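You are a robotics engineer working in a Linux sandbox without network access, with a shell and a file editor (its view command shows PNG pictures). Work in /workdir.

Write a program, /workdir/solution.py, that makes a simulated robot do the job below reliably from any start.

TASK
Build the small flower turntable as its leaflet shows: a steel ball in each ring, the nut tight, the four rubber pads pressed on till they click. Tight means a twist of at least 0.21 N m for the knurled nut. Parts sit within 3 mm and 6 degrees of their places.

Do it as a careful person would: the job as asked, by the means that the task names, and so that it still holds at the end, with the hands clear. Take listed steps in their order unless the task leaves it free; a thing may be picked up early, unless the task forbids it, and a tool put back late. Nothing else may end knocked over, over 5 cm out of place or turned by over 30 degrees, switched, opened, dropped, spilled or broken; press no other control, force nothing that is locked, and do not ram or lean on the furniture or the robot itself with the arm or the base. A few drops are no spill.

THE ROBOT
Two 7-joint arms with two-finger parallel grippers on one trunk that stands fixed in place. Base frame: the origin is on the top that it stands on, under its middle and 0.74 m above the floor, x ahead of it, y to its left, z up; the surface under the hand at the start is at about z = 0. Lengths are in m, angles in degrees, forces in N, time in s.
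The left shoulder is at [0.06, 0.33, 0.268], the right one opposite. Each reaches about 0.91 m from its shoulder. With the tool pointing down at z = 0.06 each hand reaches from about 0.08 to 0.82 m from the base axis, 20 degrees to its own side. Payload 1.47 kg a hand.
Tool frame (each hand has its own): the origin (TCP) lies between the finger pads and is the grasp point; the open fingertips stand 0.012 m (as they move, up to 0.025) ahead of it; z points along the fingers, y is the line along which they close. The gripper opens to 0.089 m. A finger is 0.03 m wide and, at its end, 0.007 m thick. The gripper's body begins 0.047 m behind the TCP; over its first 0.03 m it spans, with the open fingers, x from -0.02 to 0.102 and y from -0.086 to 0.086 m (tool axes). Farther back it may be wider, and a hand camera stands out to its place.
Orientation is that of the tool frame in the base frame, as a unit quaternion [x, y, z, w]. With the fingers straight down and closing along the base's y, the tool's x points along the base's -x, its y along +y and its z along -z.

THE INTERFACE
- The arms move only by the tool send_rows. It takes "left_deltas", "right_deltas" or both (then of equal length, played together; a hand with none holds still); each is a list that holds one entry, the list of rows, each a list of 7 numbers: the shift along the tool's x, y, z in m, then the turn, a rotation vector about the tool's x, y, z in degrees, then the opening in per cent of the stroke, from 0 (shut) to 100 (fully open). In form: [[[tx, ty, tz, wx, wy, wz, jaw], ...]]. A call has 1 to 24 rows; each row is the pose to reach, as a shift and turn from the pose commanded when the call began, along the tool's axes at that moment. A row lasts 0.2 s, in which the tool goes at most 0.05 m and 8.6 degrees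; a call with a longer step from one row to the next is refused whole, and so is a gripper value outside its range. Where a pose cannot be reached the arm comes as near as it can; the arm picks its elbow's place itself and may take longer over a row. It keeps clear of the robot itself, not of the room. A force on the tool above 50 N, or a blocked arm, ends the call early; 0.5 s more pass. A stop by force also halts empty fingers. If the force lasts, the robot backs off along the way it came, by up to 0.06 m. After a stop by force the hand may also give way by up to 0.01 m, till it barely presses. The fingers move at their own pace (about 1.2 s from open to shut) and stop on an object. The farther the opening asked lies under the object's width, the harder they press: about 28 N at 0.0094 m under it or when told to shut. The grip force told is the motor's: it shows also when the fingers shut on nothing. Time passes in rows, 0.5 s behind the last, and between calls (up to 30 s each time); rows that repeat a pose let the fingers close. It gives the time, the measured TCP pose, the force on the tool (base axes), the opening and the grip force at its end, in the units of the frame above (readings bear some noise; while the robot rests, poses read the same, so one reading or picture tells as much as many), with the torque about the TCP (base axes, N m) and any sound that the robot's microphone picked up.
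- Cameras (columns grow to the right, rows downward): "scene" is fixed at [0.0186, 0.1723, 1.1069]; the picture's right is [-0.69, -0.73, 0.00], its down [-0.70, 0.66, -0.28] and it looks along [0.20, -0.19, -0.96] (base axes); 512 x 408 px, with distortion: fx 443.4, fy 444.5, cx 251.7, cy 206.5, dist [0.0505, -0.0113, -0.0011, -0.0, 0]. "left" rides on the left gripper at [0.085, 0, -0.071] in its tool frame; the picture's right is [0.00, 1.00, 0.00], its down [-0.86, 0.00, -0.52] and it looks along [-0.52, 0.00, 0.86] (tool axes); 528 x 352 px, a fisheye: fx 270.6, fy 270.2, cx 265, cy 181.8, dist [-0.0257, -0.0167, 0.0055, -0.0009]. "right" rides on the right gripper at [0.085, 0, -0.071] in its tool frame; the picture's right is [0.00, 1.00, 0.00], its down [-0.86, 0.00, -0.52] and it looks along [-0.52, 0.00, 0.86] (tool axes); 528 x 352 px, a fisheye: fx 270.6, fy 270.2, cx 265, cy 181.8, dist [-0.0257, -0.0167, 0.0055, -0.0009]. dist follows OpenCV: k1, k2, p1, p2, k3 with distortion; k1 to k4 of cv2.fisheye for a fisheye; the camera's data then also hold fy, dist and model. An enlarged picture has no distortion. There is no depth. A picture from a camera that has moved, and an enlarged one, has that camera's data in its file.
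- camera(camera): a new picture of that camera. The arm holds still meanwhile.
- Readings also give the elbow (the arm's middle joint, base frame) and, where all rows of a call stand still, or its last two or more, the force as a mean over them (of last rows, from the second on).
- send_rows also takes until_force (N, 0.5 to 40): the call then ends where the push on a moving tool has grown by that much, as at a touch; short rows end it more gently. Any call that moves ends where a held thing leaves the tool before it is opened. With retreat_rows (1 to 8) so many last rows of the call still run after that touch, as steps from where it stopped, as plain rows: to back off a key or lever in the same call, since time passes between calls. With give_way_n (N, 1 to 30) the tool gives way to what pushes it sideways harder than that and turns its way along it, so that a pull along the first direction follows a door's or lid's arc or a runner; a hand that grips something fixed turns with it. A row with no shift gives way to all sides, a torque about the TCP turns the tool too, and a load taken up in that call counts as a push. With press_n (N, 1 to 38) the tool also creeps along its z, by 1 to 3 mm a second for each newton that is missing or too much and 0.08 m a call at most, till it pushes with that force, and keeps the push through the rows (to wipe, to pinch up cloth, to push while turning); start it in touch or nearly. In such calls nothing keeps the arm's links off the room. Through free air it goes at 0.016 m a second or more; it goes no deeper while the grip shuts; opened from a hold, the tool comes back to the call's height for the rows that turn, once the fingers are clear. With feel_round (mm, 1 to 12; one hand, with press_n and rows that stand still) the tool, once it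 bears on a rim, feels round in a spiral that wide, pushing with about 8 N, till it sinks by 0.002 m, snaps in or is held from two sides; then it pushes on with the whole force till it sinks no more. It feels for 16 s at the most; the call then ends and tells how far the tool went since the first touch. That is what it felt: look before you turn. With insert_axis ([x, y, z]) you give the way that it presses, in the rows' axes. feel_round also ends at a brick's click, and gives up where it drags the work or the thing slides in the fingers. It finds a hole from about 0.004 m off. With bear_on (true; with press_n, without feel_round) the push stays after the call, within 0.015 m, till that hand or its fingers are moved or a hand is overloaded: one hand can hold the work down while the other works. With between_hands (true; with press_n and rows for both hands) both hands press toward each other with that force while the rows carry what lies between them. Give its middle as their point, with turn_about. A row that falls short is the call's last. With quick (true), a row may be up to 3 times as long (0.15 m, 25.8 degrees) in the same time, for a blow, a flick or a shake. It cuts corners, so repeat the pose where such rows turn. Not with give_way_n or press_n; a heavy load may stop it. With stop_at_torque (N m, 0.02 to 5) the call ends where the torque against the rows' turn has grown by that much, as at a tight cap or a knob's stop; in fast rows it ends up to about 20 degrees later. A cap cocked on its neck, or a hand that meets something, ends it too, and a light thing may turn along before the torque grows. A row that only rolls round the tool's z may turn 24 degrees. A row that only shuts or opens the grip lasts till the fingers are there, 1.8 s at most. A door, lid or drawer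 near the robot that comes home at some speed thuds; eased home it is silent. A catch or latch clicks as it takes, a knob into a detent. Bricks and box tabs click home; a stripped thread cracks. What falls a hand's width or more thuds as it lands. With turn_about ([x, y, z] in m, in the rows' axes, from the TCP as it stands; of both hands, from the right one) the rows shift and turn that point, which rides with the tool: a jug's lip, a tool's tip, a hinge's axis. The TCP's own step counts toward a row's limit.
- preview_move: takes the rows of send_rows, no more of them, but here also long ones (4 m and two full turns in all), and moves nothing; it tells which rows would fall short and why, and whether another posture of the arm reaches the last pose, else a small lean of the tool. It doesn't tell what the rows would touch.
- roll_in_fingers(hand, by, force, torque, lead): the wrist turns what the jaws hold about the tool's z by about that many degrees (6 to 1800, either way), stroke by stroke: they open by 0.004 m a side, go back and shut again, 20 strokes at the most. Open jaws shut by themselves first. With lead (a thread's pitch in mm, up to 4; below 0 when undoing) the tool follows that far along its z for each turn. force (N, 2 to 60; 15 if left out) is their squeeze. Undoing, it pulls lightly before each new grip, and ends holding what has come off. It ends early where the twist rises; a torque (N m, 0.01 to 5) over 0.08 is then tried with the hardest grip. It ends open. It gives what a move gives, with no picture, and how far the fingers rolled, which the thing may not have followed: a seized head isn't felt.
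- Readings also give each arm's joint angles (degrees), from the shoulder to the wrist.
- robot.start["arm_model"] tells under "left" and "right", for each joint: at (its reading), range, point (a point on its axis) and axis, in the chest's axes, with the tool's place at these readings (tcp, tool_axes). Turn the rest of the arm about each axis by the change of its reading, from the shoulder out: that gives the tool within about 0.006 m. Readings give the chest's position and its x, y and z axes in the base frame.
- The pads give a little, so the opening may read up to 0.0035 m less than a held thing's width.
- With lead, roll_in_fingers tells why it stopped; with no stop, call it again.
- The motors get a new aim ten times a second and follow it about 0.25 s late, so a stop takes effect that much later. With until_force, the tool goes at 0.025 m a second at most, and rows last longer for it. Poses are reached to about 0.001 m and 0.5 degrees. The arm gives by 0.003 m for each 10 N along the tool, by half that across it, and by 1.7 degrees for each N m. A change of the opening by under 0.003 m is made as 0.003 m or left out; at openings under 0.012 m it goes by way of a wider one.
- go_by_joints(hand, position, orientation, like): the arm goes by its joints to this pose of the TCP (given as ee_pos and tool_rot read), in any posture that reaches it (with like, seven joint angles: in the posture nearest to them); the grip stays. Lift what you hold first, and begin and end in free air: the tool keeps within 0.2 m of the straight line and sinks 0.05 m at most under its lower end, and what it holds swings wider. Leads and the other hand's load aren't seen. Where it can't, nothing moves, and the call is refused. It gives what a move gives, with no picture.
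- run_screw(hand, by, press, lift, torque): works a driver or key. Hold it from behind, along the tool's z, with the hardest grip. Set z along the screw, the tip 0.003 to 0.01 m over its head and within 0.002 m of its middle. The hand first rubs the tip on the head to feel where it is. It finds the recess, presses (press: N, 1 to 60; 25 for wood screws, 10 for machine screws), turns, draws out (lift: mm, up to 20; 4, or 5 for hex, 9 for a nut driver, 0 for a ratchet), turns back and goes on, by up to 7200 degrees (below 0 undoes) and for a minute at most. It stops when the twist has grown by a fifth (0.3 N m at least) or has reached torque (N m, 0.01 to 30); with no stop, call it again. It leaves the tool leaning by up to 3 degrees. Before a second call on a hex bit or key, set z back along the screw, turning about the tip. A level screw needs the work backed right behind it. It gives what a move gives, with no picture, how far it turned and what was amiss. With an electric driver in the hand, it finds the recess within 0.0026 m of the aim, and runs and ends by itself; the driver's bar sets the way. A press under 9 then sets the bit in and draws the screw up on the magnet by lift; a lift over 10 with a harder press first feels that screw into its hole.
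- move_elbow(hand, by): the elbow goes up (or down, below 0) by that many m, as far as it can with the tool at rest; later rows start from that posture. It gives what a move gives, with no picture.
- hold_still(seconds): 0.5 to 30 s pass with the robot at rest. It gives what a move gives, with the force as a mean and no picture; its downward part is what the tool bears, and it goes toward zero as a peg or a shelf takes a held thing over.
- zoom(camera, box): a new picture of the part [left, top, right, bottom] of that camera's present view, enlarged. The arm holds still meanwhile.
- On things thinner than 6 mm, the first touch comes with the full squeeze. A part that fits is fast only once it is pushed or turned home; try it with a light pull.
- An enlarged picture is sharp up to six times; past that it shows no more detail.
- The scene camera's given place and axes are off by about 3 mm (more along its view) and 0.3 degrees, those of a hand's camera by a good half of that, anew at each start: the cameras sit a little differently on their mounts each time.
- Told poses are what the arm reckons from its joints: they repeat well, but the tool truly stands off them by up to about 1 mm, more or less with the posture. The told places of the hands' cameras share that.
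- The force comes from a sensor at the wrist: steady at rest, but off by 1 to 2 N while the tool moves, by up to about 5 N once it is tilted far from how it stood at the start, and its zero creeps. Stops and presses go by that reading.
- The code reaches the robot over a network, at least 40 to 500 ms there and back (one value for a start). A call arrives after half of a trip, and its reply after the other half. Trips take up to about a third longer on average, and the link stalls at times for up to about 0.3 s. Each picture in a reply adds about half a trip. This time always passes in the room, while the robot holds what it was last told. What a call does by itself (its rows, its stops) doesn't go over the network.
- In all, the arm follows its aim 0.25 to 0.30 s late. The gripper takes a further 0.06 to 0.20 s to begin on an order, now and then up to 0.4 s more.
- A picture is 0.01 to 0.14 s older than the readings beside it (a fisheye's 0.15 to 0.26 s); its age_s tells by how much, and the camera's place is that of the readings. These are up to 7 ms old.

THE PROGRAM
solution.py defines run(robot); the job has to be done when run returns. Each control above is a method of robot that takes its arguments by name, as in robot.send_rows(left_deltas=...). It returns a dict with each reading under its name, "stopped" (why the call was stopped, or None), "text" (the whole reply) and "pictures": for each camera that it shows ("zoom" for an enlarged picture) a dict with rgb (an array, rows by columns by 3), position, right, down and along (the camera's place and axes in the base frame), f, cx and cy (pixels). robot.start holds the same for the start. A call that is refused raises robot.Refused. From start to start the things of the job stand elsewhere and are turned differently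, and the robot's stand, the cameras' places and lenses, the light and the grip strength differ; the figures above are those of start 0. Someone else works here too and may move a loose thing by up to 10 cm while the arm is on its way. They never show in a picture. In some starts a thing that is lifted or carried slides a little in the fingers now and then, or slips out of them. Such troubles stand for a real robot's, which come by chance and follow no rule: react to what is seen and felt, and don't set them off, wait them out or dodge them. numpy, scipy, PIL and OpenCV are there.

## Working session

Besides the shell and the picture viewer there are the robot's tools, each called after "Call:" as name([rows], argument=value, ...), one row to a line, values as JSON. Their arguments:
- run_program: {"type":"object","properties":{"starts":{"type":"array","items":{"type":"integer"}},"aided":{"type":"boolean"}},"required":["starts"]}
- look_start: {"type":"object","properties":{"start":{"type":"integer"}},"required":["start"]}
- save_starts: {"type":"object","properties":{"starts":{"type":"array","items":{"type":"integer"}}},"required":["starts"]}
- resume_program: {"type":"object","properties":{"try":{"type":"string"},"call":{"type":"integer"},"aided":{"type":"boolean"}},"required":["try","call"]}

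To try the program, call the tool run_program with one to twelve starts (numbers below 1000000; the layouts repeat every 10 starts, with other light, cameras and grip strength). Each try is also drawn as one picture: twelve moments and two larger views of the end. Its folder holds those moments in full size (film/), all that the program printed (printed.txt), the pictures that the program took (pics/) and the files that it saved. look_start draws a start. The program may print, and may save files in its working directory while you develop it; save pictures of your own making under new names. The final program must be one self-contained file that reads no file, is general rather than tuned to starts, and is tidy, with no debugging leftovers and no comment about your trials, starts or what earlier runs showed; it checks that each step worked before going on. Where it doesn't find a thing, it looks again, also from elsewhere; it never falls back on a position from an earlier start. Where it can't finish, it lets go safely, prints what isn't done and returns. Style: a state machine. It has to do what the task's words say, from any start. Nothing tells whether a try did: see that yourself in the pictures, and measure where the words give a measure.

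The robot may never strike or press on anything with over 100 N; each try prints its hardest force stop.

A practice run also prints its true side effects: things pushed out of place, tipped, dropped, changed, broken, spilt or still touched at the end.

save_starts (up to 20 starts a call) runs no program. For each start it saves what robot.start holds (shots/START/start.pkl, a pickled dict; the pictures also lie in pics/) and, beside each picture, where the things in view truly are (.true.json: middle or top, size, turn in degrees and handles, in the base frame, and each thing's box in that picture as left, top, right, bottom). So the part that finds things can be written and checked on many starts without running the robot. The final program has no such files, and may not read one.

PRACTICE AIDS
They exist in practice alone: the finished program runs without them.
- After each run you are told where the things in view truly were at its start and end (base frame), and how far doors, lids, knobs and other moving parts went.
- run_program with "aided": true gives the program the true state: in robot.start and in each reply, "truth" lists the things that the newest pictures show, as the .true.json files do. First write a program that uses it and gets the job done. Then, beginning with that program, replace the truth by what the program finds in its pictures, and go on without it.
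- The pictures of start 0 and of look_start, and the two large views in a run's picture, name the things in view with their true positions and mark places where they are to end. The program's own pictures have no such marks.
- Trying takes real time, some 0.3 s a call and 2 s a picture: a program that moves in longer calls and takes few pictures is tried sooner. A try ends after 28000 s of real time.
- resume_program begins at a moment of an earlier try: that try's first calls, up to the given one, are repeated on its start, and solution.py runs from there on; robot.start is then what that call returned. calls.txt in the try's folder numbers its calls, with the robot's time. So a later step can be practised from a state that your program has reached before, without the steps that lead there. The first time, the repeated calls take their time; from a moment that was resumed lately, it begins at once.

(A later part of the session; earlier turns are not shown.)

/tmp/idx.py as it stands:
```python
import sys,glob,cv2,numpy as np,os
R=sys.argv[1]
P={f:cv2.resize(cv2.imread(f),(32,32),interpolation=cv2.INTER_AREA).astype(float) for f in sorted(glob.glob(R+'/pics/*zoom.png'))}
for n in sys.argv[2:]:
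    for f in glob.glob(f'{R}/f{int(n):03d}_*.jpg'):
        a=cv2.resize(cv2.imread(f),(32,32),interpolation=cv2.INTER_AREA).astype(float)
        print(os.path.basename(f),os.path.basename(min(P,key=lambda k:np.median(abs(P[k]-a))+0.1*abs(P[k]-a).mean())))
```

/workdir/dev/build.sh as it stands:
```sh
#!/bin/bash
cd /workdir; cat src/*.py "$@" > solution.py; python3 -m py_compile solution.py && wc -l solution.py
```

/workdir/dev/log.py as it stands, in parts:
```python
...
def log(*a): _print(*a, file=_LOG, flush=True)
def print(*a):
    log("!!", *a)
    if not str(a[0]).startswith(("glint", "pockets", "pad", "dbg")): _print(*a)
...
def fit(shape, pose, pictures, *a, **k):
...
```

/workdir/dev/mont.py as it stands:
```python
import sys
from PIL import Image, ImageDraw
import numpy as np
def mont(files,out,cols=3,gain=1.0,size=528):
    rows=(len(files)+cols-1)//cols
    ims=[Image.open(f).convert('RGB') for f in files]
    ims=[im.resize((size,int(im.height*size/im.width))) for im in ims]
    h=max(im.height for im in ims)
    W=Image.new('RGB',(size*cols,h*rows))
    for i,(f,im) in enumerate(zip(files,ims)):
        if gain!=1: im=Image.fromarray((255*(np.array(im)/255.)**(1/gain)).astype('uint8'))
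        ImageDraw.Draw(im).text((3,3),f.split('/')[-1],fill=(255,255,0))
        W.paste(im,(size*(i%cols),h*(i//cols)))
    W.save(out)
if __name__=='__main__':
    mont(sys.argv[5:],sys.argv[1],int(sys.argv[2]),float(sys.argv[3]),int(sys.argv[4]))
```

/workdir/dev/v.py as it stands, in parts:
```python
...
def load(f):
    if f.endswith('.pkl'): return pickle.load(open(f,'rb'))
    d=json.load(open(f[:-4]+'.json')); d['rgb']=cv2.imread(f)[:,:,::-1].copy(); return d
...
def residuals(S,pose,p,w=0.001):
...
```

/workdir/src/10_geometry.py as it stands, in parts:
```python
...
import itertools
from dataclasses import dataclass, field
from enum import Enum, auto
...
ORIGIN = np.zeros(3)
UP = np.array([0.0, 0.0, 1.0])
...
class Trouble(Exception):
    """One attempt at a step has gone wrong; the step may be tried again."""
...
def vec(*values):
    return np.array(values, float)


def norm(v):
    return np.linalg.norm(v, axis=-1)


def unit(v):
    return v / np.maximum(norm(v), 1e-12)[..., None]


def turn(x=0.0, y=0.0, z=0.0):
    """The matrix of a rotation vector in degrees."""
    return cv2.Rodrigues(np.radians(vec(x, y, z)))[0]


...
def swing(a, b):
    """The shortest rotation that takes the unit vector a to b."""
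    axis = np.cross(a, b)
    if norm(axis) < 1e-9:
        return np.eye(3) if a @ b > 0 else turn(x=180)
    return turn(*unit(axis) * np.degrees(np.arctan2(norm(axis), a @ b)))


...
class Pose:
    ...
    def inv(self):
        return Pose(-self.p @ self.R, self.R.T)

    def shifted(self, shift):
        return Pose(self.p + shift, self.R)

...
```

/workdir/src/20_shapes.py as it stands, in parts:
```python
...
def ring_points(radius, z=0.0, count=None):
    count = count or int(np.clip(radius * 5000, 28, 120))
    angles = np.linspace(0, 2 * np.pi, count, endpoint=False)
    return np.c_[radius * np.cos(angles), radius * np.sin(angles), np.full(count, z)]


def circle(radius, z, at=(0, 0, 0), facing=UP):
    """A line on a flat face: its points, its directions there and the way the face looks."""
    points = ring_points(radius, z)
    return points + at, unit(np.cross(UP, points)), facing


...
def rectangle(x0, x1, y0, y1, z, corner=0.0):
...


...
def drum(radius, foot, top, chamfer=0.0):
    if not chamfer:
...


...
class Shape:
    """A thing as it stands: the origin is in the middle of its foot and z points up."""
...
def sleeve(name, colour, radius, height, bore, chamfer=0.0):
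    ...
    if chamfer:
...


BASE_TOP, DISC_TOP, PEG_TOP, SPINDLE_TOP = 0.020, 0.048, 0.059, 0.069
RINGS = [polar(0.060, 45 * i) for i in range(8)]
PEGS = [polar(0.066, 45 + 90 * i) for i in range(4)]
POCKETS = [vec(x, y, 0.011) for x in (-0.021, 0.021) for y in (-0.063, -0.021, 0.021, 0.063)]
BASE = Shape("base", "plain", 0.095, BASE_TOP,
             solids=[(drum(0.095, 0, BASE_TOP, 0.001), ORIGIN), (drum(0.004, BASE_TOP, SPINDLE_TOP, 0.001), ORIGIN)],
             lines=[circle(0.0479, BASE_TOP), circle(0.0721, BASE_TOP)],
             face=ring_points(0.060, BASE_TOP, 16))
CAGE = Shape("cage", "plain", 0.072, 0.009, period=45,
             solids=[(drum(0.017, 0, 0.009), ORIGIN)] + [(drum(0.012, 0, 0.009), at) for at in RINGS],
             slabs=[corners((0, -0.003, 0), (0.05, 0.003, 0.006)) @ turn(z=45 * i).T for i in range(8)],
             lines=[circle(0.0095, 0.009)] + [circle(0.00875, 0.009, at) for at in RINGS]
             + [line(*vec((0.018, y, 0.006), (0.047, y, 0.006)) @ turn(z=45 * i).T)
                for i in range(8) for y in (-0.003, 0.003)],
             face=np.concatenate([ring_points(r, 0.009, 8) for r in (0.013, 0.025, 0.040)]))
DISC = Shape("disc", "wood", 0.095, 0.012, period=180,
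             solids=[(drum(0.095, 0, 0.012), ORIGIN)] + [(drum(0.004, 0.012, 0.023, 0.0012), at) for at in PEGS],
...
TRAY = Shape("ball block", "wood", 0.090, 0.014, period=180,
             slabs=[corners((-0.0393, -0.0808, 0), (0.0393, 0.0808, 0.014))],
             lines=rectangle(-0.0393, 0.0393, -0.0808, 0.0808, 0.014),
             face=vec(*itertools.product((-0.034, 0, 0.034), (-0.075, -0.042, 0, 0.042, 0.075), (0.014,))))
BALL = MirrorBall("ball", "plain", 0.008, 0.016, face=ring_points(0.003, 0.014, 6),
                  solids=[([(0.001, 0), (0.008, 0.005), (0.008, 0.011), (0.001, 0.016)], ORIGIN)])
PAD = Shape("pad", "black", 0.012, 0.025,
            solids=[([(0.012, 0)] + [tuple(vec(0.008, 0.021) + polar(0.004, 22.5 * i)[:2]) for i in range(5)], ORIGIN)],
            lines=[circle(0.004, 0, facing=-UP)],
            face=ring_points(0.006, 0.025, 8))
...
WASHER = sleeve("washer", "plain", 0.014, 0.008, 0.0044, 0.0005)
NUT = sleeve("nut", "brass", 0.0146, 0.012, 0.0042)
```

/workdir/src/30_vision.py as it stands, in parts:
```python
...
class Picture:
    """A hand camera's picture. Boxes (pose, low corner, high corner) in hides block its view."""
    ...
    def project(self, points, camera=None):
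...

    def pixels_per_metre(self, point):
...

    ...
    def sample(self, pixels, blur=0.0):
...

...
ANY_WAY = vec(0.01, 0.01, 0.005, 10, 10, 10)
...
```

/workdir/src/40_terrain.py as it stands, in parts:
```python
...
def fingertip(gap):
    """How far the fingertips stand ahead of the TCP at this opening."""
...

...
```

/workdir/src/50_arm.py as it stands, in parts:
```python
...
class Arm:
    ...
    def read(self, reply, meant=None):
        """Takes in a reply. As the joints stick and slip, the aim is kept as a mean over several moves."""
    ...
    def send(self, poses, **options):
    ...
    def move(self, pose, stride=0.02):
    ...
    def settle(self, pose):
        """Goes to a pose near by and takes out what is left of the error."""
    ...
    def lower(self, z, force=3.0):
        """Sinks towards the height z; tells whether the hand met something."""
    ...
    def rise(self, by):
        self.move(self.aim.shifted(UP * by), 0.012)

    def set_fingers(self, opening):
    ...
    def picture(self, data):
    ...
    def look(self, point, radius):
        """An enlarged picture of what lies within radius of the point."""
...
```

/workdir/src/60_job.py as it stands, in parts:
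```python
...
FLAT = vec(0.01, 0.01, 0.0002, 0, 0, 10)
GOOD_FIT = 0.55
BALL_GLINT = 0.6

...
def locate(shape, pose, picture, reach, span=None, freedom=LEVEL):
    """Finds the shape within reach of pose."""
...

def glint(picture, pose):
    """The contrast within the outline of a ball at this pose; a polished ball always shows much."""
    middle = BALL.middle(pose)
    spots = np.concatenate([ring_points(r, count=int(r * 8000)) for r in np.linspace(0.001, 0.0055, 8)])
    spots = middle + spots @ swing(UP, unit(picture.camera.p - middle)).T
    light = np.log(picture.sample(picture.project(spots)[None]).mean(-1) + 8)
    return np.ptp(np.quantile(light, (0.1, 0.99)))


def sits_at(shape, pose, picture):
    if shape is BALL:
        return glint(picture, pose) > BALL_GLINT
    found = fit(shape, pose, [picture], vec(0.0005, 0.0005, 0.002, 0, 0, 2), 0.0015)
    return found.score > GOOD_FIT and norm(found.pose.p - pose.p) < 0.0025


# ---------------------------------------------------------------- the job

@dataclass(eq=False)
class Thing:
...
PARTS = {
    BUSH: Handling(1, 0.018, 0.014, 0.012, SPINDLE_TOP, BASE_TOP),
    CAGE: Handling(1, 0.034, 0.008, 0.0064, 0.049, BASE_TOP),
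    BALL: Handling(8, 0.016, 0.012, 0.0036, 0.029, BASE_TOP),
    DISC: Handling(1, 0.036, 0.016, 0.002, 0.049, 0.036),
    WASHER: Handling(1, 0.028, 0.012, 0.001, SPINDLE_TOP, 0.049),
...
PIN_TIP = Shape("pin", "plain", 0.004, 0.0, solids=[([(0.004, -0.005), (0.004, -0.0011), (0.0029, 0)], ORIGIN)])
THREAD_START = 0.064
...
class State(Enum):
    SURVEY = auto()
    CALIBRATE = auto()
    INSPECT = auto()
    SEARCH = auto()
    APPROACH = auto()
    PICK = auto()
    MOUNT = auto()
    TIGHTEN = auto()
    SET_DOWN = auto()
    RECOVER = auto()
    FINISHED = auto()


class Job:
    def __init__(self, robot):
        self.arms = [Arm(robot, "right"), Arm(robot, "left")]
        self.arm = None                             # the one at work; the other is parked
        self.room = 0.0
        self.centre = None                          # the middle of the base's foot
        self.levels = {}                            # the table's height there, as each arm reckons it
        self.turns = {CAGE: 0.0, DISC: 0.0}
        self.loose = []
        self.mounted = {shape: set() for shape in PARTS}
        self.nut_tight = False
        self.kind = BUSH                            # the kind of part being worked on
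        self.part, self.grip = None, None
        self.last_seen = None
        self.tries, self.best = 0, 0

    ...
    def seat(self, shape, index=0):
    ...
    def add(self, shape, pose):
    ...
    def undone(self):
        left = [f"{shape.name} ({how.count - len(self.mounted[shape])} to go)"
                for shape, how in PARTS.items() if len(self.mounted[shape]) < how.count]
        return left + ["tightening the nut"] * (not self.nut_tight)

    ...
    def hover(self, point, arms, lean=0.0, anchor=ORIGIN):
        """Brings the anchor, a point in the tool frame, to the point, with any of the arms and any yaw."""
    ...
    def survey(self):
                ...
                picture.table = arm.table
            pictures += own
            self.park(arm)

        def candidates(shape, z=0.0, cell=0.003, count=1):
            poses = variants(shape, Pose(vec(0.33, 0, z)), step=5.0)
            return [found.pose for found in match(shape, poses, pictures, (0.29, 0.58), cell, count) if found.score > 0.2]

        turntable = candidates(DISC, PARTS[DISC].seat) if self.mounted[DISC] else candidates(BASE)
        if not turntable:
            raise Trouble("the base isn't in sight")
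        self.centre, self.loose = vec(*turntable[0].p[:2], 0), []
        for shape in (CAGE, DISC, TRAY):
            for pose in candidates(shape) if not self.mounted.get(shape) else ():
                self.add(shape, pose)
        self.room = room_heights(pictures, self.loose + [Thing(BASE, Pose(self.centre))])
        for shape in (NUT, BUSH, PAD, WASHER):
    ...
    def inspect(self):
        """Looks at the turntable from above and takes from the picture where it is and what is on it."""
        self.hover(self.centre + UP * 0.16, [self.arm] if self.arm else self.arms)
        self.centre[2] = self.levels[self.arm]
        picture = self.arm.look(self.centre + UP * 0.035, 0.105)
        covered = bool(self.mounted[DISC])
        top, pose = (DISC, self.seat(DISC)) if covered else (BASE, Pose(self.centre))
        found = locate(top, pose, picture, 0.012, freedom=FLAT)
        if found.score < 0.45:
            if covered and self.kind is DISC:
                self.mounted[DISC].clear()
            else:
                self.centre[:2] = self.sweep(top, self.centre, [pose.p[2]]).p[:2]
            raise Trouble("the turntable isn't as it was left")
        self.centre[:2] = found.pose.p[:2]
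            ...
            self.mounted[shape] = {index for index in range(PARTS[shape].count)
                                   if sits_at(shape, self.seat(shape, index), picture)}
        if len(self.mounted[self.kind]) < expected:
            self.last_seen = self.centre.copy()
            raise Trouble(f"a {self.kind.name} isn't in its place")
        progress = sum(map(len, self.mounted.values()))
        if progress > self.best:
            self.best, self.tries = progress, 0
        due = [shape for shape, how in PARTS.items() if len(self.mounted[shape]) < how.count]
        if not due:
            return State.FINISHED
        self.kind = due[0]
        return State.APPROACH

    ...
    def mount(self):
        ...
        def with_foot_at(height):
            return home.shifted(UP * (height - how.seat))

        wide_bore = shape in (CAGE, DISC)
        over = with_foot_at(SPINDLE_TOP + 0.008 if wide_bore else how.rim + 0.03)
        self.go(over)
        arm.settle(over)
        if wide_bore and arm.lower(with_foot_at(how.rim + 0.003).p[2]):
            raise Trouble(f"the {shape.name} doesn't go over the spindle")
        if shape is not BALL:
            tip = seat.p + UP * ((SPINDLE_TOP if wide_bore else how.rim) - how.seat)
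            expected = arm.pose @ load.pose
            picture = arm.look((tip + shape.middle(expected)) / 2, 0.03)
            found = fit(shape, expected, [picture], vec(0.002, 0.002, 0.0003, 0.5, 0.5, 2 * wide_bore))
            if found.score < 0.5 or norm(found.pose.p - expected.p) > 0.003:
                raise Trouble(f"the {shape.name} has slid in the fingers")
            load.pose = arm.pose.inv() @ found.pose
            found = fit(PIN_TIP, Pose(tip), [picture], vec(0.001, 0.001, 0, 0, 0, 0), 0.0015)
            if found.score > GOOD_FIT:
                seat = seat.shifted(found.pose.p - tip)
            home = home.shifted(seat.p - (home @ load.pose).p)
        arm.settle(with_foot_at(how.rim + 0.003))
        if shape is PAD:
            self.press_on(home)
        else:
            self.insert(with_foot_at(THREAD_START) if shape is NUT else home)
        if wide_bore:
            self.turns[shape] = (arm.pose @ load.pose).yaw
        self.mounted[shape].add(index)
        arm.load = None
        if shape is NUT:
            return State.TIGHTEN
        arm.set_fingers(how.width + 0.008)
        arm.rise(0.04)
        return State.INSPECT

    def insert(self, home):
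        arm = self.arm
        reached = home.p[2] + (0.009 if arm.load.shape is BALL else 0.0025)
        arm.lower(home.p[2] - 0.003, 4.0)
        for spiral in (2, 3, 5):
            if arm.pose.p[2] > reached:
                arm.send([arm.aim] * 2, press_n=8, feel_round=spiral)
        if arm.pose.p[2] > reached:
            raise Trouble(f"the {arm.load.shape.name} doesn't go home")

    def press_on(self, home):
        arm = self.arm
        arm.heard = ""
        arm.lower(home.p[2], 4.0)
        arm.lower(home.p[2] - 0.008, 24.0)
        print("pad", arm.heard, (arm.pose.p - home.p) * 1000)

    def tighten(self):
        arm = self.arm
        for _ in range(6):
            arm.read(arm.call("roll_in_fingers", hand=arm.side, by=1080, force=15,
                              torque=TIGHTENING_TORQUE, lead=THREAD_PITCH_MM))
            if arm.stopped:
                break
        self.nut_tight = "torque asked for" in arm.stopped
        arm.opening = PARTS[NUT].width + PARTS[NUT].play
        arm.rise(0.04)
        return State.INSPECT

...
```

```bash
cd /workdir; cat > /tmp/b.py <<'E'
exec(open('/workdir/dev/v.py').read())
R='/workdir/runs/018_start6/pics/'
pics=[Picture(load(R+f+'_zoom.png')) for f in ['051','060','064','072','081']]
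f=fit(BASE,Pose(vec(.288,-.0415,.0004)),pics,vec(0.01,0.01,0,0.3,0.3,0),0.004,mount_freedom=vec(0.002,0.002,0.003,0.2,0.2,0.2)); M=f.mount; print(f.score,f.pose.p, M.p)
ims=[]
for c in (0,0.0005,0.001):
  S=Shape("disc", "wood", 0.095, 0.012, period=180,solids=[(drum(0.095, 0, 0.012,c), ORIGIN)],lines=rectangle(-0.018, 0.018, 0.018, 0.043, 0.012, 0.005)+rectangle(-0.018, 0.018, -0.043, -0.018, 0.012, 0.005),face=ring_points(0.082, 0.012, 16))
  for n in ('384','405','428','430'):
    p=Picture(load(R+n+'_zoom.png'),M)
    g=fit(S,Pose(vec(.2885,-.042,.0364),turn(z=-112)),[p],FLAT); print(c,n,round(g.score,2),g.pose.p*1000,round(g.pose.yaw,1),{k:v for k,v in residuals(S,g.pose,p,0.0015).items() if k[0]>90})
    g=fit(S,Pose(vec(.2885,-.042,.0364),turn(z=-112)),[p],ANY_WAY); print('      ',round(g.score,2),g.pose.p*1000,round(g.pose.tilt,1))
# ring occupancy
def sparkle(picture,pose):
    eye=picture.camera.p; 
    g=np.arange(-0.007,0.0071,0.0004); xy=vec(*itertools.product(g,g))
    mid=pose.p+UP*0.0045; ray=(mid-eye); k=ray[:2]/ray[2]*0.0045
    ok=(norm(xy-k)<0.007)&(norm(xy+k)<0.007)&(norm(xy)<0.0055); xy=xy[ok]
    L=np.log(picture.sample(picture.project(mid+np.c_[xy,np.zeros(len(xy))])[None],0.0003*picture.pixels_per_metre(mid))[0].mean(-1)+8)
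    x,y=(xy*200).T; A=np.c_[x*0+1,x,y,x*x,x*y,y*y]
    r=L-A@np.linalg.lstsq(A,L,rcond=None)[0]
    return r.std()
import re
for f in sorted(glob.glob(R+'*_zoom.png')):
    n=int(os.path.basename(f)[:3])
    if 190<n<365:
        d=load(f)
        if d['position'][2]>0.22 and abs(d['position'][1])<0.2:
            p=Picture(d,M if n<345 else Pose(ORIGIN)); p.table=vec(-0.5,0.1)
            g=locate(CAGE,Pose(vec(.2883,-.0416,.0204),turn(z=22)),p,0.004,freedom=FLAT)
            print(n,round(g.score,2),np.array([sparkle(p,g.pose@Pose(r)) for r in RINGS]).round(3))
E
python3 /tmp/b.py
```

```text
0.9600546261522704 [ 0.2883 -0.0416  0.0004] [ 0.0013  0.0017 -0.0016]
0 384 1.0 [288.9027 -41.8926  36.0933] -111.8 {(95.0, 12.0): (120, -0.01)}
       1.0 [288.9053 -41.9019  36.1021] 0.1
0 405 0.95 [288.7649 -42.0697  36.2523] -111.9 {(95.0, 12.0): (111, -0.0)}
       0.95 [288.7864 -42.0545  36.2706] 0.1
0 428 0.93 [289.1944 -42.4602  36.6699] -111.8 {(95.0, 12.0): (111, 0.03)}
       0.92 [289.2065 -42.4307  36.7179] 0.1
0 430 0.93 [289.3926 -42.3175  36.3795] -111.8 {(95.0, 12.0): (110, 0.01)}
       0.93 [289.3978 -42.3019  36.3786] 0.0
0.0005 384 0.87 [288.8391 -41.8351  36.6109] -111.9 {(94.5, 12.0): (120, 0.24), (95.0, 11.5): (120, -0.03)}
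       0.9 [288.6504 -41.6091  36.9012] 0.0
0.0005 405 0.82 [288.6966 -42.0212  36.7621] -111.9 {(94.5, 12.0): (111, 0.27), (95.0, 11.5): (111, -0.01)}
       0.83 [288.539  -41.7578  37.0677] 0.1
0.0005 428 0.79 [289.2483 -42.4789  37.1721] -111.7 {(94.5, 12.0): (111, 0.34), (95.0, 11.5): (111, 0.02)}
       0.82 [289.5596 -42.5023  37.5322] 0.1
0.0005 430 0.79 [289.4515 -42.3387  36.9049] -111.8 {(94.5, 12.0): (110, 0.29), (95.0, 11.5): (110, -0.0)}
       0.83 [289.7517 -42.3677  37.1991] 0.1
0.001 384 0.74 [288.8782 -41.8835  36.9993] -111.9 {(94.0, 12.0): (120, 0.53), (95.0, 11.0): (120, 0.03)}
       0.75 [288.8568 -41.8721  37.0611] 0.1
0.001 405 0.68 [288.7449 -42.0514  37.1325] -111.9 {(94.0, 12.0): (111, 0.64), (95.0, 11.0): (111, 0.04)}
       0.69 [288.7435 -42.0253  37.243 ] 0.1
0.001 428 0.65 [289.22   -42.4551  37.5191] -111.8 {(94.0, 12.0): (93, 0.51), (95.0, 11.0): (111, 0.09)}
       0.66 [289.2567 -42.4354  37.7142] 0.2
0.001 430 0.66 [289.4029 -42.3229  37.2915] -111.7 {(94.0, 12.0): (108, 0.61), (95.0, 11.0): (110, 0.05)}
       0.66 [289.4396 -42.3135  37.3836] 0.1
198 0.84 [0.021 0.013 0.024 0.013 0.013 0.015 0.032 0.014]
218 0.84 [0.245 0.022 0.026 0.017 0.017 0.01  0.029 0.023]
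237 0.83 [0.193 0.013 0.026 0.011 0.159 0.014 0.029 0.011]
255 0.81 [0.203 0.01  0.199 0.014 0.164 0.034 0.032 0.031]
273 0.79 [0.212 0.217 0.186 0.015 0.173 0.02  0.025 0.017]
294 0.84 [0.239 0.207 0.188 0.178 0.194 0.011 0.016 0.016]
296 0.83 [0.206 0.174 0.166 0.155 0.157 0.011 0.017 0.017]
298 0.83 [0.208 0.189 0.178 0.165 0.173 0.01  0.015 0.017]
316 0.83 [0.192 0.175 0.165 0.176 0.174 0.027 0.221 0.035]
335 0.81 [0.198 0.191 0.187 0.187 0.156 0.184 0.183 0.01 ]
358 0.82 [0.139 0.194 0.197 0.184 0.227 0.228 0.141 0.019]
```

```bash
cd /workdir; R=runs/018_start6; ls $R/*ballb*; python3 /tmp/idx.py $R 50 57 60; python3 dev/mont.py /tmp/m.png 2 1.3 700 $R/f050_*.jpg $R/f060_*.jpg
```

```text
runs/018_start6/f037_ballb.jpg
runs/018_start6/f038_ballb.jpg
runs/018_start6/f041_ballb.jpg
runs/018_start6/f044_ballb.jpg
runs/018_start6/f047_ballb.jpg
runs/018_start6/f050_ballb.jpg
runs/018_start6/f057_ballb.jpg
runs/018_start6/f060_ballb.jpg
f050_ballb.jpg 276_zoom.png
f057_ballb.jpg 301_zoom.png
f060_ballb.jpg 318_zoom.png
```

View /tmp/m.png

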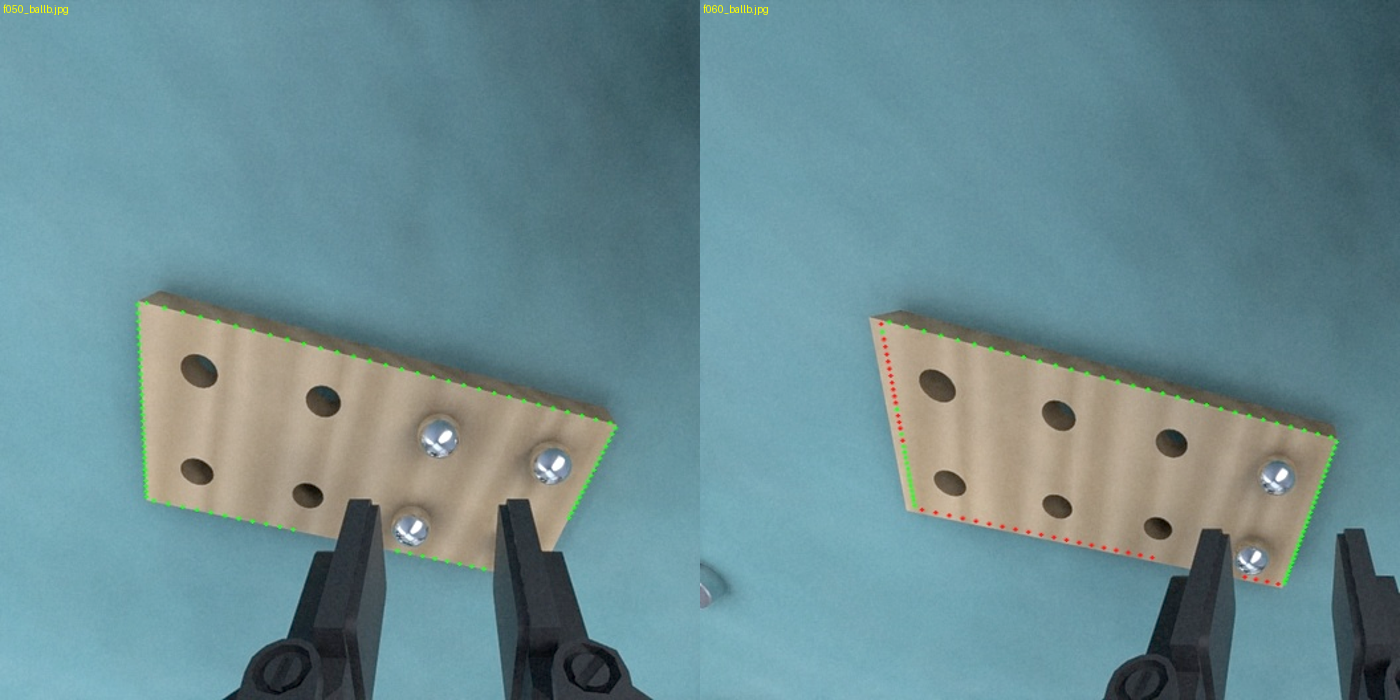

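```bash
cd /workdir; cat > /tmp/b.py <<'E'
exec(open('/workdir/dev/v.py').read())
for s in range(20):
    for f in glob.glob(f'/workdir/shots/{s}/pics/*.true.json'):
        for t in json.load(open(f))['things']:
            if 'block' in t['name']: print(s,t)
R='/workdir/runs/018_start6/pics/'
pics=[Picture(load(R+f+'_zoom.png')) for f in ['051','060','064','072','081']]
f=fit(BASE,Pose(vec(.288,-.0415,.0004)),pics,vec(0.01,0.01,0,0.3,0.3,0),0.004,mount_freedom=vec(0.002,0.002,0.003,0.2,0.2,0.2)); M=f.mount
for a,b in ((.0393,.0808),(.04,.082),(.04,.0825),(.0405,.0825),(.041,.083)):
  S=Shape("ball block", "wood", 0.090, 0.014, period=180,lines=rectangle(-a,a,-b,b, 0.014),slabs=TRAY.slabs,face=TRAY.face)
  for n in ('276','301','318'):
    p=Picture(load(R+n+'_zoom.png'),M)
    g=fit(S,Pose(vec(.3235,-.4335,.0004),turn(z=-56.4)),[p],vec(.01,.01,.005,0,0,10),0.004); print(a,b,n,round(g.score,2),g.pose.p*1000,round(g.pose.yaw,1))
E
python3 /tmp/b.py | cut -c1-200
```

```text
0.0393 0.0808 276 0.9 [ 322.5674 -434.6797    3.0618] -55.4
0.0393 0.0808 301 0.57 [ 322.8748 -432.2667    2.9852] -55.5
0.0393 0.0808 318 0.98 [ 321.0592 -434.4554    2.8065] -55.6
0.04 0.082 276 0.9 [ 321.6725 -433.3617    0.6889] -55.4
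0.04 0.082 301 0.89 [ 321.056  -433.4921   -0.0146] -55.5
0.04 0.082 318 0.97 [ 320.6999 -432.7616    0.4574] -55.6
0.04 0.0825 276 0.89 [ 321.4234 -433.0339   -0.1864] -55.4
0.04 0.0825 301 0.75 [ 321.4583 -433.2106    0.098 ] -55.5
0.04 0.0825 318 0.98 [ 320.6493 -432.2714   -0.418 ] -55.6
0.0405 0.0825 276 0.9 [ 321.1896 -432.643    -0.3244] -55.4
0.0405 0.0825 301 0.89 [ 321.632  -433.0575   -1.4625] -55.5
0.0405 0.0825 318 0.97 [ 320.4481 -431.8896   -0.5495] -55.6
0.041 0.083 276 0.71 [ 320.6771 -431.918    -1.2527] -55.4
0.041 0.083 301 0.76 [ 322.2561 -432.6133   -3.5548] -55.5
0.041 0.083 318 0.75 [ 320.1515 -430.9997   -1.4831] -55.6
```

```bash
cd /workdir; python3 - <<'E'
p='/workdir/src/20_shapes.py'; s=open(p).read()
s=s.replace("0.0393","0.040").replace("0.0808","0.082")
s=s.replace('NUT = sleeve("nut", "brass", 0.0146, 0.012, 0.0042)','''NUT = Shape("nut", "brass", 0.0146, 0.012,
            solids=[([(0.012, 0), (0.0146, 0.002), (0.0146, 0.012)], ORIGIN)],
            lines=[circle(0.0043, 0.012)],
            face=ring_points(0.009, 0.012, 12))''')
open(p,'w').write(s)
E
cat > /tmp/b.py <<'E'
exec(open('/workdir/dev/v.py').read())
R='/workdir/runs/018_start6/pics/'
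pics=[Picture(load(R+f+'_zoom.png')) for f in ['051','060','064','072','081']]
f=fit(BASE,Pose(vec(.288,-.0415,.0004)),pics,vec(0.01,0.01,0,0.3,0.3,0),0.004,mount_freedom=vec(0.002,0.002,0.003,0.2,0.2,0.2)); M=f.mount
def hat(picture,pose):
    middle=BALL.middle(pose)
    g=np.arange(-20,21)*0.0005
    grid=np.stack(np.meshgrid(g,g,0.0,indexing='ij'),-1)[:,:,0]
    L=np.log(picture.sample(picture.project(middle+grid@swing(UP,unit(picture.camera.p-middle)).T),0.0003*picture.pixels_per_metre(middle)).mean(-1)+8)
    out=[]
    for k in (9,13):
        h=cv2.morphologyEx(L,cv2.MORPH_TOPHAT,cv2.getStructuringElement(cv2.MORPH_ELLIPSE,(k,k)))
        out.append(np.quantile(h[norm(grid)<0.005],0.97))
    return out
for f in sorted(glob.glob(R+'*_zoom.png')):
    n=int(os.path.basename(f)[:3])
    if 190<n<365:
        d=load(f); p=Picture(d,M if n<345 else Pose(ORIGIN)); p.table=vec(-0.5,0.1)
        if d['position'][2]>0.22 and abs(d['position'][1])<0.2:
            g=locate(CAGE,Pose(vec(.2883,-.0416,.0204),turn(z=22)),p,0.004,freedom=FLAT)
            print(n,'ring',*np.array([hat(p,g.pose@Pose(r)) for r in RINGS]).T.round(2))
        elif d['position'][1]<-0.3:
            g=locate(TRAY,Pose(vec(.321,-.433,.0004),turn(z=-55.5)),p,0.008,12)
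            print(n,'tray',round(g.score,2),*np.array([hat(p,g.pose@Pose(r)) for r in POCKETS]).T.round(2))
E
python3 /tmp/b.py | cut -c1-200
```

```text
198 ring [0.02 0.02 0.02 0.03 0.04 0.05 0.01 0.01] [0.03 0.03 0.03 0.05 0.04 0.05 0.02 0.02]
200 tray 0.89 [0.78 0.74 0.1  0.63 0.69 0.66 0.63 0.65] [0.9  0.91 0.1  0.81 0.81 0.89 0.89 0.76]
202 tray 0.87 [0.86 0.75 0.09 0.62 0.61 0.7  0.58 0.61] [0.88 0.87 0.11 0.78 0.73 0.84 0.82 0.73]
218 ring [0.57 0.03 0.03 0.04 0.06 0.02 0.02 0.01] [0.77 0.04 0.04 0.04 0.08 0.03 0.02 0.02]
221 tray 0.81 [0.3  0.1  0.67 0.65 0.68 0.71 0.61 0.07] [0.3  0.11 0.87 0.78 0.75 0.78 0.81 0.07]
237 ring [0.45 0.02 0.02 0.03 0.51 0.02 0.02 0.01] [0.54 0.02 0.03 0.06 0.56 0.03 0.04 0.02]
239 tray 0.92 [0.76 0.09 0.65 0.05 0.67 0.66 0.62 0.05] [0.84 0.09 0.82 0.07 0.85 0.86 0.77 0.06]
255 ring [0.47 0.03 0.49 0.04 0.48 0.01 0.01 0.01] [0.6  0.04 0.65 0.07 0.58 0.03 0.02 0.02]
257 tray 0.88 [0.12 0.67 0.61 0.04 0.7  0.62 0.05 0.06] [0.14 0.89 0.77 0.06 0.88 0.85 0.1  0.07]
273 ring [0.48 0.52 0.5  0.05 0.48 0.01 0.01 0.01] [0.57 0.64 0.6  0.07 0.6  0.03 0.03 0.02]
276 tray 0.9 [0.11 0.65 0.05 0.05 0.69 0.61 0.05 0.04] [0.11 0.77 0.05 0.07 0.84 0.79 0.07 0.05]
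294 ring [0.59 0.6  0.6  0.57 0.56 0.04 0.03 0.03] [0.73 0.66 0.67 0.74 0.71 0.05 0.05 0.05]
296 ring [0.46 0.47 0.49 0.45 0.46 0.02 0.03 0.02] [0.62 0.59 0.58 0.63 0.57 0.05 0.05 0.03]
298 ring [0.51 0.51 0.52 0.47 0.49 0.04 0.03 0.02] [0.65 0.63 0.6  0.7  0.61 0.06 0.05 0.04]
301 tray 0.89 [0.54 0.56 0.04 0.46 0.55 0.06 0.11 0.4 ] [0.75 0.72 0.09 0.66 0.75 0.07 0.13 0.66]
316 ring [0.57 0.56 0.56 0.6  0.58 0.03 0.56 0.02] [0.67 0.62 0.65 0.7  0.69 0.04 0.71 0.02]
318 tray 0.97 [0.72 0.06 0.09 0.09 0.63 0.05 0.07 0.08] [0.89 0.08 0.09 0.11 0.8  0.08 0.08 0.09]
335 ring [0.47 0.5  0.47 0.47 0.46 0.43 0.45 0.01] [0.59 0.6  0.61 0.58 0.52 0.59 0.58 0.01]
358 ring [0.59 0.61 0.61 0.62 0.64 0.67 0.64 0.02] [0.69 0.65 0.67 0.74 0.76 0.79 0.73 0.02]
```

```bash
cd /workdir; python3 - <<'E'
def edit(p, pairs):
    s=open(p).read()
    for a,b in pairs:
        assert s.count(a)==1,(s.count(a),a)
        s=s.replace(a,b)
    open(p,'w').write(s)
import inspect
open('/workdir/dev/ed.py','w').write('''def edit(p, pairs):
    p='/workdir/src/'+p if not p.startswith('/') else p
    s=open(p).read()
    for a,b in pairs:
        assert s.count(a)==1,(s.count(a),a)
        s=s.replace(a,b)
    open(p,'w').write(s)
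def between(p, a, b, new):
    p='/workdir/src/'+p if not p.startswith('/') else p
    s=open(p).read(); assert s.count(a)==1,(s.count(a),a)
    i=s.index(a); j=s.index(b,i+len(a)) if b else len(s)
    open(p,'w').write(s[:i]+new+s[j:])
''')
E
python3 - <<'E'
exec(open('/workdir/dev/ed.py').read())
between('20_shapes.py','DISC = Shape("disc"','TRAY = ','''DISC_FACE = Shape("disc", "wood", 0.095, 0.012, period=180,
                  solids=[(drum(0.095, 0, 0.012), ORIGIN)],
                  lines=rectangle(-0.018, 0.018, 0.018, 0.043, 0.012, 0.005)
                  + rectangle(-0.018, 0.018, -0.043, -0.018, 0.012, 0.005),
                  face=ring_points(0.086, 0.012, 16))
DISC = replace(DISC_FACE, lines=DISC_FACE.lines + [circle(0.0095, 0.012)],
               solids=DISC_FACE.solids + [(drum(0.004, 0.012, 0.023, 0.0012), at) for at in PEGS])
''')
edit('10_geometry.py',[("import dataclass, field","import dataclass, field, replace")])
edit('50_arm.py',[('''        self.move(self.aim.shifted(UP * by), 0.012)
''','''        self.send(between(self.aim, self.aim.shifted(UP * by), 0.012))
''')])
between('60_job.py','def glint(','# ---------------------------------------------------------------- the job','''def glint(picture, pose):
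    """How far small bright spots stand out within the outline of a ball at this pose: a polished ball mirrors the lamps."""
    middle = BALL.middle(pose)
    steps = 0.0005 * np.arange(-20, 21)
    grid = np.stack(np.meshgrid(steps, steps, 0.0), -1)[:, :, 0]
    pixels = picture.project(middle + grid @ swing(UP, unit(picture.camera.p - middle)).T)
    light = np.log(picture.sample(pixels, 0.0003 * picture.pixels_per_metre(middle)).mean(-1) + 8)
    spots = cv2.morphologyEx(light, cv2.MORPH_TOPHAT, cv2.getStructuringElement(cv2.MORPH_ELLIPSE, (13, 13)))
    return np.quantile(spots[norm(grid) < 0.005], 0.97)


def sits_at(shape, pose, picture):
    if shape is BALL:
        return glint(picture, pose) > BALL_GLINT
    found = fit(shape, pose, [picture], vec(0.001, 0.001, 0.0005, 0, 0, 2), 0.0015)
    return found.score > 0.5 and norm(found.pose.p - pose.p) < 0.003


''')
edit('60_job.py',[("BALL_GLINT = 0.6","BALL_GLINT = 0.28"),
("    TIGHTEN = auto()\n","    TIGHTEN = auto()\n    PRESS = auto()\n"),
("        self.nut_tight = False\n","        self.nut_tight = False\n        self.clicked = set()                        # the pegs whose pads are pressed home\n"),
('''        return left + ["tightening the nut"] * (not self.nut_tight)''','''        return left + ["tightening the nut"] * (not self.nut_tight) + ["pressing the pads home"] * (len(self.clicked) < len(PEGS))'''),
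("candidates(DISC, PARTS[DISC].seat) if","candidates(DISC_FACE, PARTS[DISC].seat) if"),
("top, pose = (DISC, self.seat(DISC)) if","top, pose = (DISC_FACE, self.seat(DISC)) if"),
('''        due = [shape for shape, how in PARTS.items() if len(self.mounted[shape]) < how.count]
''','''        self.clicked &= self.mounted[PAD]
        if self.mounted[PAD] - self.clicked:
            return State.PRESS
        due = [shape for shape, how in PARTS.items() if len(self.mounted[shape]) < how.count]
'''),
])
between('60_job.py','        if shape is not BALL:\n            tip =','        if wide_bore:\n            self.turns','''        tip = seat.p + UP * ((SPINDLE_TOP if wide_bore else how.rim) - how.seat)
        expected = arm.pose @ load.pose
        picture = arm.look((tip + shape.middle(expected)) / 2, 0.04 if shape is BALL else 0.03)
        found = fit(shape, expected, [picture], vec(0.002, 0.002, 0.0003, 0.5, 0.5, 2 * wide_bore))
        if shape is not BALL:
            if found.score < 0.4 or norm(found.pose.p - expected.p) > 0.003:
                raise Trouble(f"the {shape.name} has slid in the fingers")
            load.pose = arm.pose.inv() @ found.pose
        mark, mark_pose = (CAGE, self.seat(CAGE)) if shape is BALL else (PIN_TIP, Pose(tip))
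        found = fit(mark, mark_pose, [picture], vec(0.001, 0.001, 0, 0, 0, 2 * (shape is BALL)), 0.002)
        if found.score < 0.4:
            raise Trouble(f"the {mark.name} isn't under the {shape.name}")
        home = home.shifted((found.pose @ mark_pose.inv() @ seat).p - (home @ load.pose).p)
        arm.settle(with_foot_at(how.rim + 0.003))
        self.insert(with_foot_at(THREAD_START) if shape is NUT else home)
''')
between('60_job.py','    def press_on(','    def tighten(','''    def press(self):
        """Presses a pad that sits on its peg home with the shut fingertips."""
        arm, index = self.arm, min(self.mounted[PAD] - self.clicked)
        top = self.seat(PAD, index).p + UP * PAD.height
        arm.opening = 0.0
        self.hover(top + UP * 0.015, [arm], anchor=UP * fingertip(0.0))
        if not arm.lower(top[2] + fingertip(0.0) - 0.004):
            raise Trouble("the pad wasn't felt on its peg")
        print("dbg touch", (arm.pose.p[2] - fingertip(arm.gap) - top[2]) * 1000)
        arm.heard = ""
        for force in (22.0, 34.0):
            if "snap" not in arm.heard:
                arm.lower(arm.pose.p[2] - 0.018, force)
        print("dbg pressed", arm.heard, (arm.pose.p[2] - fingertip(arm.gap) - top[2]) * 1000)
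        self.clicked.add(index)
        arm.rise(0.03)
        arm.opening = 0.04
        return State.INSPECT

''')
edit('60_job.py',[("reached = home.p[2] + (0.009 if arm.load.shape is BALL else 0.0025)","reached = home.p[2] + {BALL: 0.009, PAD: 0.004}.get(arm.load.shape, 0.0025)")])
E
dev/build.sh dev/log.py
```

```text
1429 solution.py
```

Call:
run_program(starts=[20,25])

```text
start 20: the program crashed; ended at 256 s after 134 calls; force stops 0; side effects: none; picture: runs/019_start20/film.png
truly, at the start (base frame, m): green spindle base middle [0.258, 0.118, 0.035], turned -81.0 degrees; brass bush middle [0.428, 0.004, 0.015], turned -106.0 degrees; ball cage middle [0.259, -0.103, 0.005], turned -79.0 degrees; steel ball middle [0.149, -0.256, 0.019], turned -95.0 degrees; steel ball middle [0.191, -0.26, 0.019], turned -95.0 degrees; steel ball middle [0.233, -0.263, 0.019], turned -95.0 degrees; steel ball middle [0.275, -0.267, 0.019], turned -95.0 degrees; steel ball middle [0.146, -0.298, 0.019], turned -95.0 degrees; steel ball middle [0.188, -0.302, 0.019], turned -95.0 degrees; steel ball middle [0.229, -0.305, 0.019], turned -95.0 degrees; steel ball middle [0.271, -0.309, 0.019], turned -95.0 degrees; plywood disc middle [0.265, 0.382, 0.012], turned -100.0 degrees; thick washer middle [0.422, -0.065, 0.004], turned -100.0 degrees; knurled nut middle [0.429, -0.149, 0.006], turned -58.0 degrees; rubber pad middle [0.402, 0.201, 0.013], turned -77.0 degrees; rubber pad middle [0.446, 0.329, 0.013], turned -95.0 degrees
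truly, at the end (base frame, m): green spindle base middle [0.258, 0.118, 0.035], turned -81.0 degrees; brass bush middle [0.258, 0.119, 0.035], turned -83.0 degrees; ball cage middle [0.258, 0.119, 0.025], turned -60.0 degrees; steel ball middle [0.149, -0.256, 0.019], turned -95.0 degrees; steel ball middle [0.191, -0.26, 0.019], turned -95.0 degrees; steel ball middle [0.233, -0.263, 0.019], turned -95.0 degrees; steel ball middle [0.146, -0.298, 0.019], turned -95.0 degrees; steel ball middle [0.188, -0.302, 0.019], turned -95.0 degrees; steel ball middle [0.229, -0.305, 0.019], turned -95.0 degrees; steel ball middle [0.271, -0.309, 0.019], turned -95.0 degrees; plywood disc middle [0.265, 0.382, 0.012], turned -100.0 degrees; thick washer middle [0.422, -0.065, 0.004], turned -100.0 degrees; knurled nut middle [0.429, -0.149, 0.006], turned -58.0 degrees; rubber pad middle [0.402, 0.201, 0.013], turned -77.0 degrees; rubber pad middle [0.446, 0.329, 0.013], turned -95.0 degrees; rubber pad middle [0.54, 0.339, 0.013], turned -101.0 degrees
H: the right arm didn't get through: stopped in row 11 (right hand): the arm was blocked (forearm on something outside); the commanded pose is now the measured one.
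APPROACH: the right arm didn't get through: stopped in row 11 (right hand): the arm was blocked (forearm on something outside); the commanded pose is now the measured one.
SURVEY: the right arm didn't get through: stopped in row 3 (right hand): the arm was blocked (forearm on something outside); the commanded pose is now the measured one.
APPROACH: the right arm didn't get through: stopped in row 11 (right hand): the arm was blocked (forearm on something outside); the commanded pose is now the measured one.
APPROACH: the right arm didn't get through: stopped in row 11 (right hand): the arm was blocked (forearm on something outside); the commanded pose is now the measured one.
SURVEY: the right arm didn't get through: stopped in row 4 (right hand): the arm was blocked (forearm on something outside); the commanded pose is now the measured one.
APPROACH: the right arm didn't get through: stopped in row 11 (right hand): the arm was blocked (forearm on something outside); the commanded pose is now the measured one.
APPROACH: the right arm didn't get through: stopped in row 11 (right hand): the arm was blocked (forearm on something outside); the commanded pose is now the measured one.
Traceback (most recent call last):
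  File "solution.py", line 1383, in run
    Job(robot).run()
    ~~~~~~~~~~~~~~^^
  File "solution.py", line 1378, in run
    self.take(None)
    ~~~~~~~~~^^^^^^
  File "solution.py", line 946, in take
    self.park(self.arm)
    ~~~~~~~~~^^^^^^^^^^
  File "solution.py", line 941, in park
    arm.travel(Pose(vec(0.33, -0.22 * sense, 0.40), goal.R), self.terrain())
    ~~~~~~~~~~^^^^^^^^^^^^^^^^^^^^^^^^^^^^^^^^^^^^^^^^^^^^^^^^^^^^^^^^^^^^^^
  File "solution.py", line 709, in travel
    return self.follow(self.paced(path))
           ~~~~~~~~~~~^^^^^^^^^^^^^^^^^^
  File "solution.py", line 668, in follow
    raise Trouble(f"the {self.side} arm didn't get through: {self.stopped or 'out of reach'}")
<run_path>.Trouble: the right arm didn't get through: stopped in row 4 (right hand): the arm was blocked (forearm on something outside); the commanded pose is now the measured one

start 25: the program ran to its end; ended at 925 s after 437 calls; force stops 0; side effects: none; picture: runs/019_start25/film.png
truly, at the start (base frame, m): green spindle base middle [0.367, -0.041, 0.035], turned -81.0 degrees; brass bush middle [0.458, -0.18, 0.015], turned -90.0 degrees; ball cage middle [0.237, -0.248, 0.005], turned -84.0 degrees; steel ball middle [0.315, -0.386, 0.019], turned -90.0 degrees; steel ball middle [0.357, -0.386, 0.019], turned -90.0 degrees; steel ball middle [0.399, -0.385, 0.019], turned -90.0 degrees; steel ball middle [0.441, -0.385, 0.019], turned -90.0 degrees; steel ball middle [0.315, -0.428, 0.019], turned -90.0 degrees; steel ball middle [0.357, -0.428, 0.019], turned -90.0 degrees; steel ball middle [0.399, -0.427, 0.019], turned -90.0 degrees; steel ball middle [0.441, -0.427, 0.019], turned -90.0 degrees; plywood disc middle [0.314,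 0.212, 0.012], turned -83.0 degrees; thick washer middle [0.381, -0.292, 0.004], turned -98.0 degrees; knurled nut middle [0.501, -0.287, 0.006], turned -99.0 degrees; rubber pad middle [0.459, 0.106, 0.013], turned -95.0 degrees; rubber pad middle [0.457, 0.177, 0.013], turned -77.0 degrees
truly, at the end (base frame, m): green spindle base middle [0.367, -0.041, 0.035], turned -81.0 degrees; ball cage middle [0.368, -0.041, 0.025], turned -62.0 degrees; plywood disc middle [0.367, -0.042, 0.047], turned -107.0 degrees; thick washer middle [0.367, -0.042, 0.053], turned -60.0 degrees; knurled nut middle [0.367, -0.041, 0.063], turned -66.0 degrees; rubber pad middle [0.426, -0.011, 0.061], turned -112.0 degrees; rubber pad middle [0.398, -0.1, 0.061], turned -113.0 degrees; rubber pad middle [0.309, -0.072, 0.061], turned -135.0 degrees; rubber pad middle [0.336, 0.017, 0.061], turned -154.0 degrees; potted bay middle [0.344, -0.647, 0.253], turned 0.0 degrees
The turntable is built.
```

```bash
cd /workdir; R=runs/019_start20; grep -n "blocked" $R/log.txt | head -3 | cut -c1-100; n=$(grep -n "blocked" $R/log.txt | head -1 | cut -d: -f1); sed -n "$((n-25)),$((n+12))p" $R/log.txt | cut -c1-180; grep "!!\|mount \[" runs/019_start25/log.txt | cut -c1-200
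```

```text
6:     6.6 r go_by n=0  p=[ 417.8 -217.3  446.4] gap=88.8 F=[0.6, -0.2, 0.1] q3,4,7=[-38.0, 97.1, -1
8:    10.0 r go_by n=0  p=[ 398.5 -178.7  434.1] gap=88.8 F=[0.3, 0.3, 0.1] q3,4,7=[-30.4, 102.5, -1
9:    11.4 r go_by n=0  p=[ 395.2 -177.   432. ] gap=88.8 F=[0.6, 0.4, 0.1] q3,4,7=[-30.0, 102.8, -1
    fit#5 base score 0.90 at [367.36 -41.76   0.87] moved [-0.44  1.29  0.  ] yaw 0.0 tilt 0.1 mount [0.36 0.69 0.1 ] [ 0.01  0.19 -0.06]
    fit#10 base score 0.93 at [366.19 -41.74   0.71] moved [-1.22  1.84  0.  ] yaw 0.0 tilt 0.1 mount [ 0.49 -1.15 -3.07] [-0.05  0.01  0.04]
!! dbg touch 1.1705729977867785
!! dbg pressed snap -0.02942700221320038
!! dbg touch 1.2705729977867952
!! dbg pressed snap -0.02942700221320038
!! dbg touch 1.1705729977867785
!! dbg pressed snap -0.02942700221320038
!! dbg touch 1.3705729977867842
!! dbg pressed snap 0.0705729977867886
!! The turntable is built.sed: invalid option -- '1'
Usage: sed [OPTION]... {script-only-if-no-other-script} [input-file]...

  -n, --quiet, --silent
                 suppress automatic printing of pattern space
      --debug
                 annotate program execution
  -e script, --expression=script
                 add the script to the commands to be executed
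  -f script-file, --file=script-file
                 add the contents of script-file to the commands to be executed
  --follow-symlinks
                 follow symlinks when processing in place
  -i[SUFFIX], --in-place[=SUFFIX]
                 edit files in place (makes backup if SUFFIX supplied)
  -l N, --line-length=N
                 specify the desired line-wrap length for the 'l' command
  --posix
                 disable all GNU extensions.
  -E, -r, --regexp-extended
                 use extended regular expressions in the script
                 (for portability use POSIX -E).
  -s, --separate
                 consider files as separate rather than as a single,
                 continuous long stream.
      --sandbox
                 operate in sandbox mode (disable e/r/w commands).
  -u, --unbuffered
                 load minimal amounts of data from the input files and flush
                 the output buffers more often
  -z, --null-data
                 separate lines by NUL characters
      --help     display this help and exit
      --version  output version information and exit

If no -e, --expression, -f, or --file option is given, then the first
non-option argument is taken as the sed script to interpret.  All
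remaining arguments are names of input files; if no input files are
specified, then the standard input is read.

GNU sed home page: <https://www.gnu.org/software/sed/>.
General help using GNU software: <https://www.gnu.org/gethelp/>.
```

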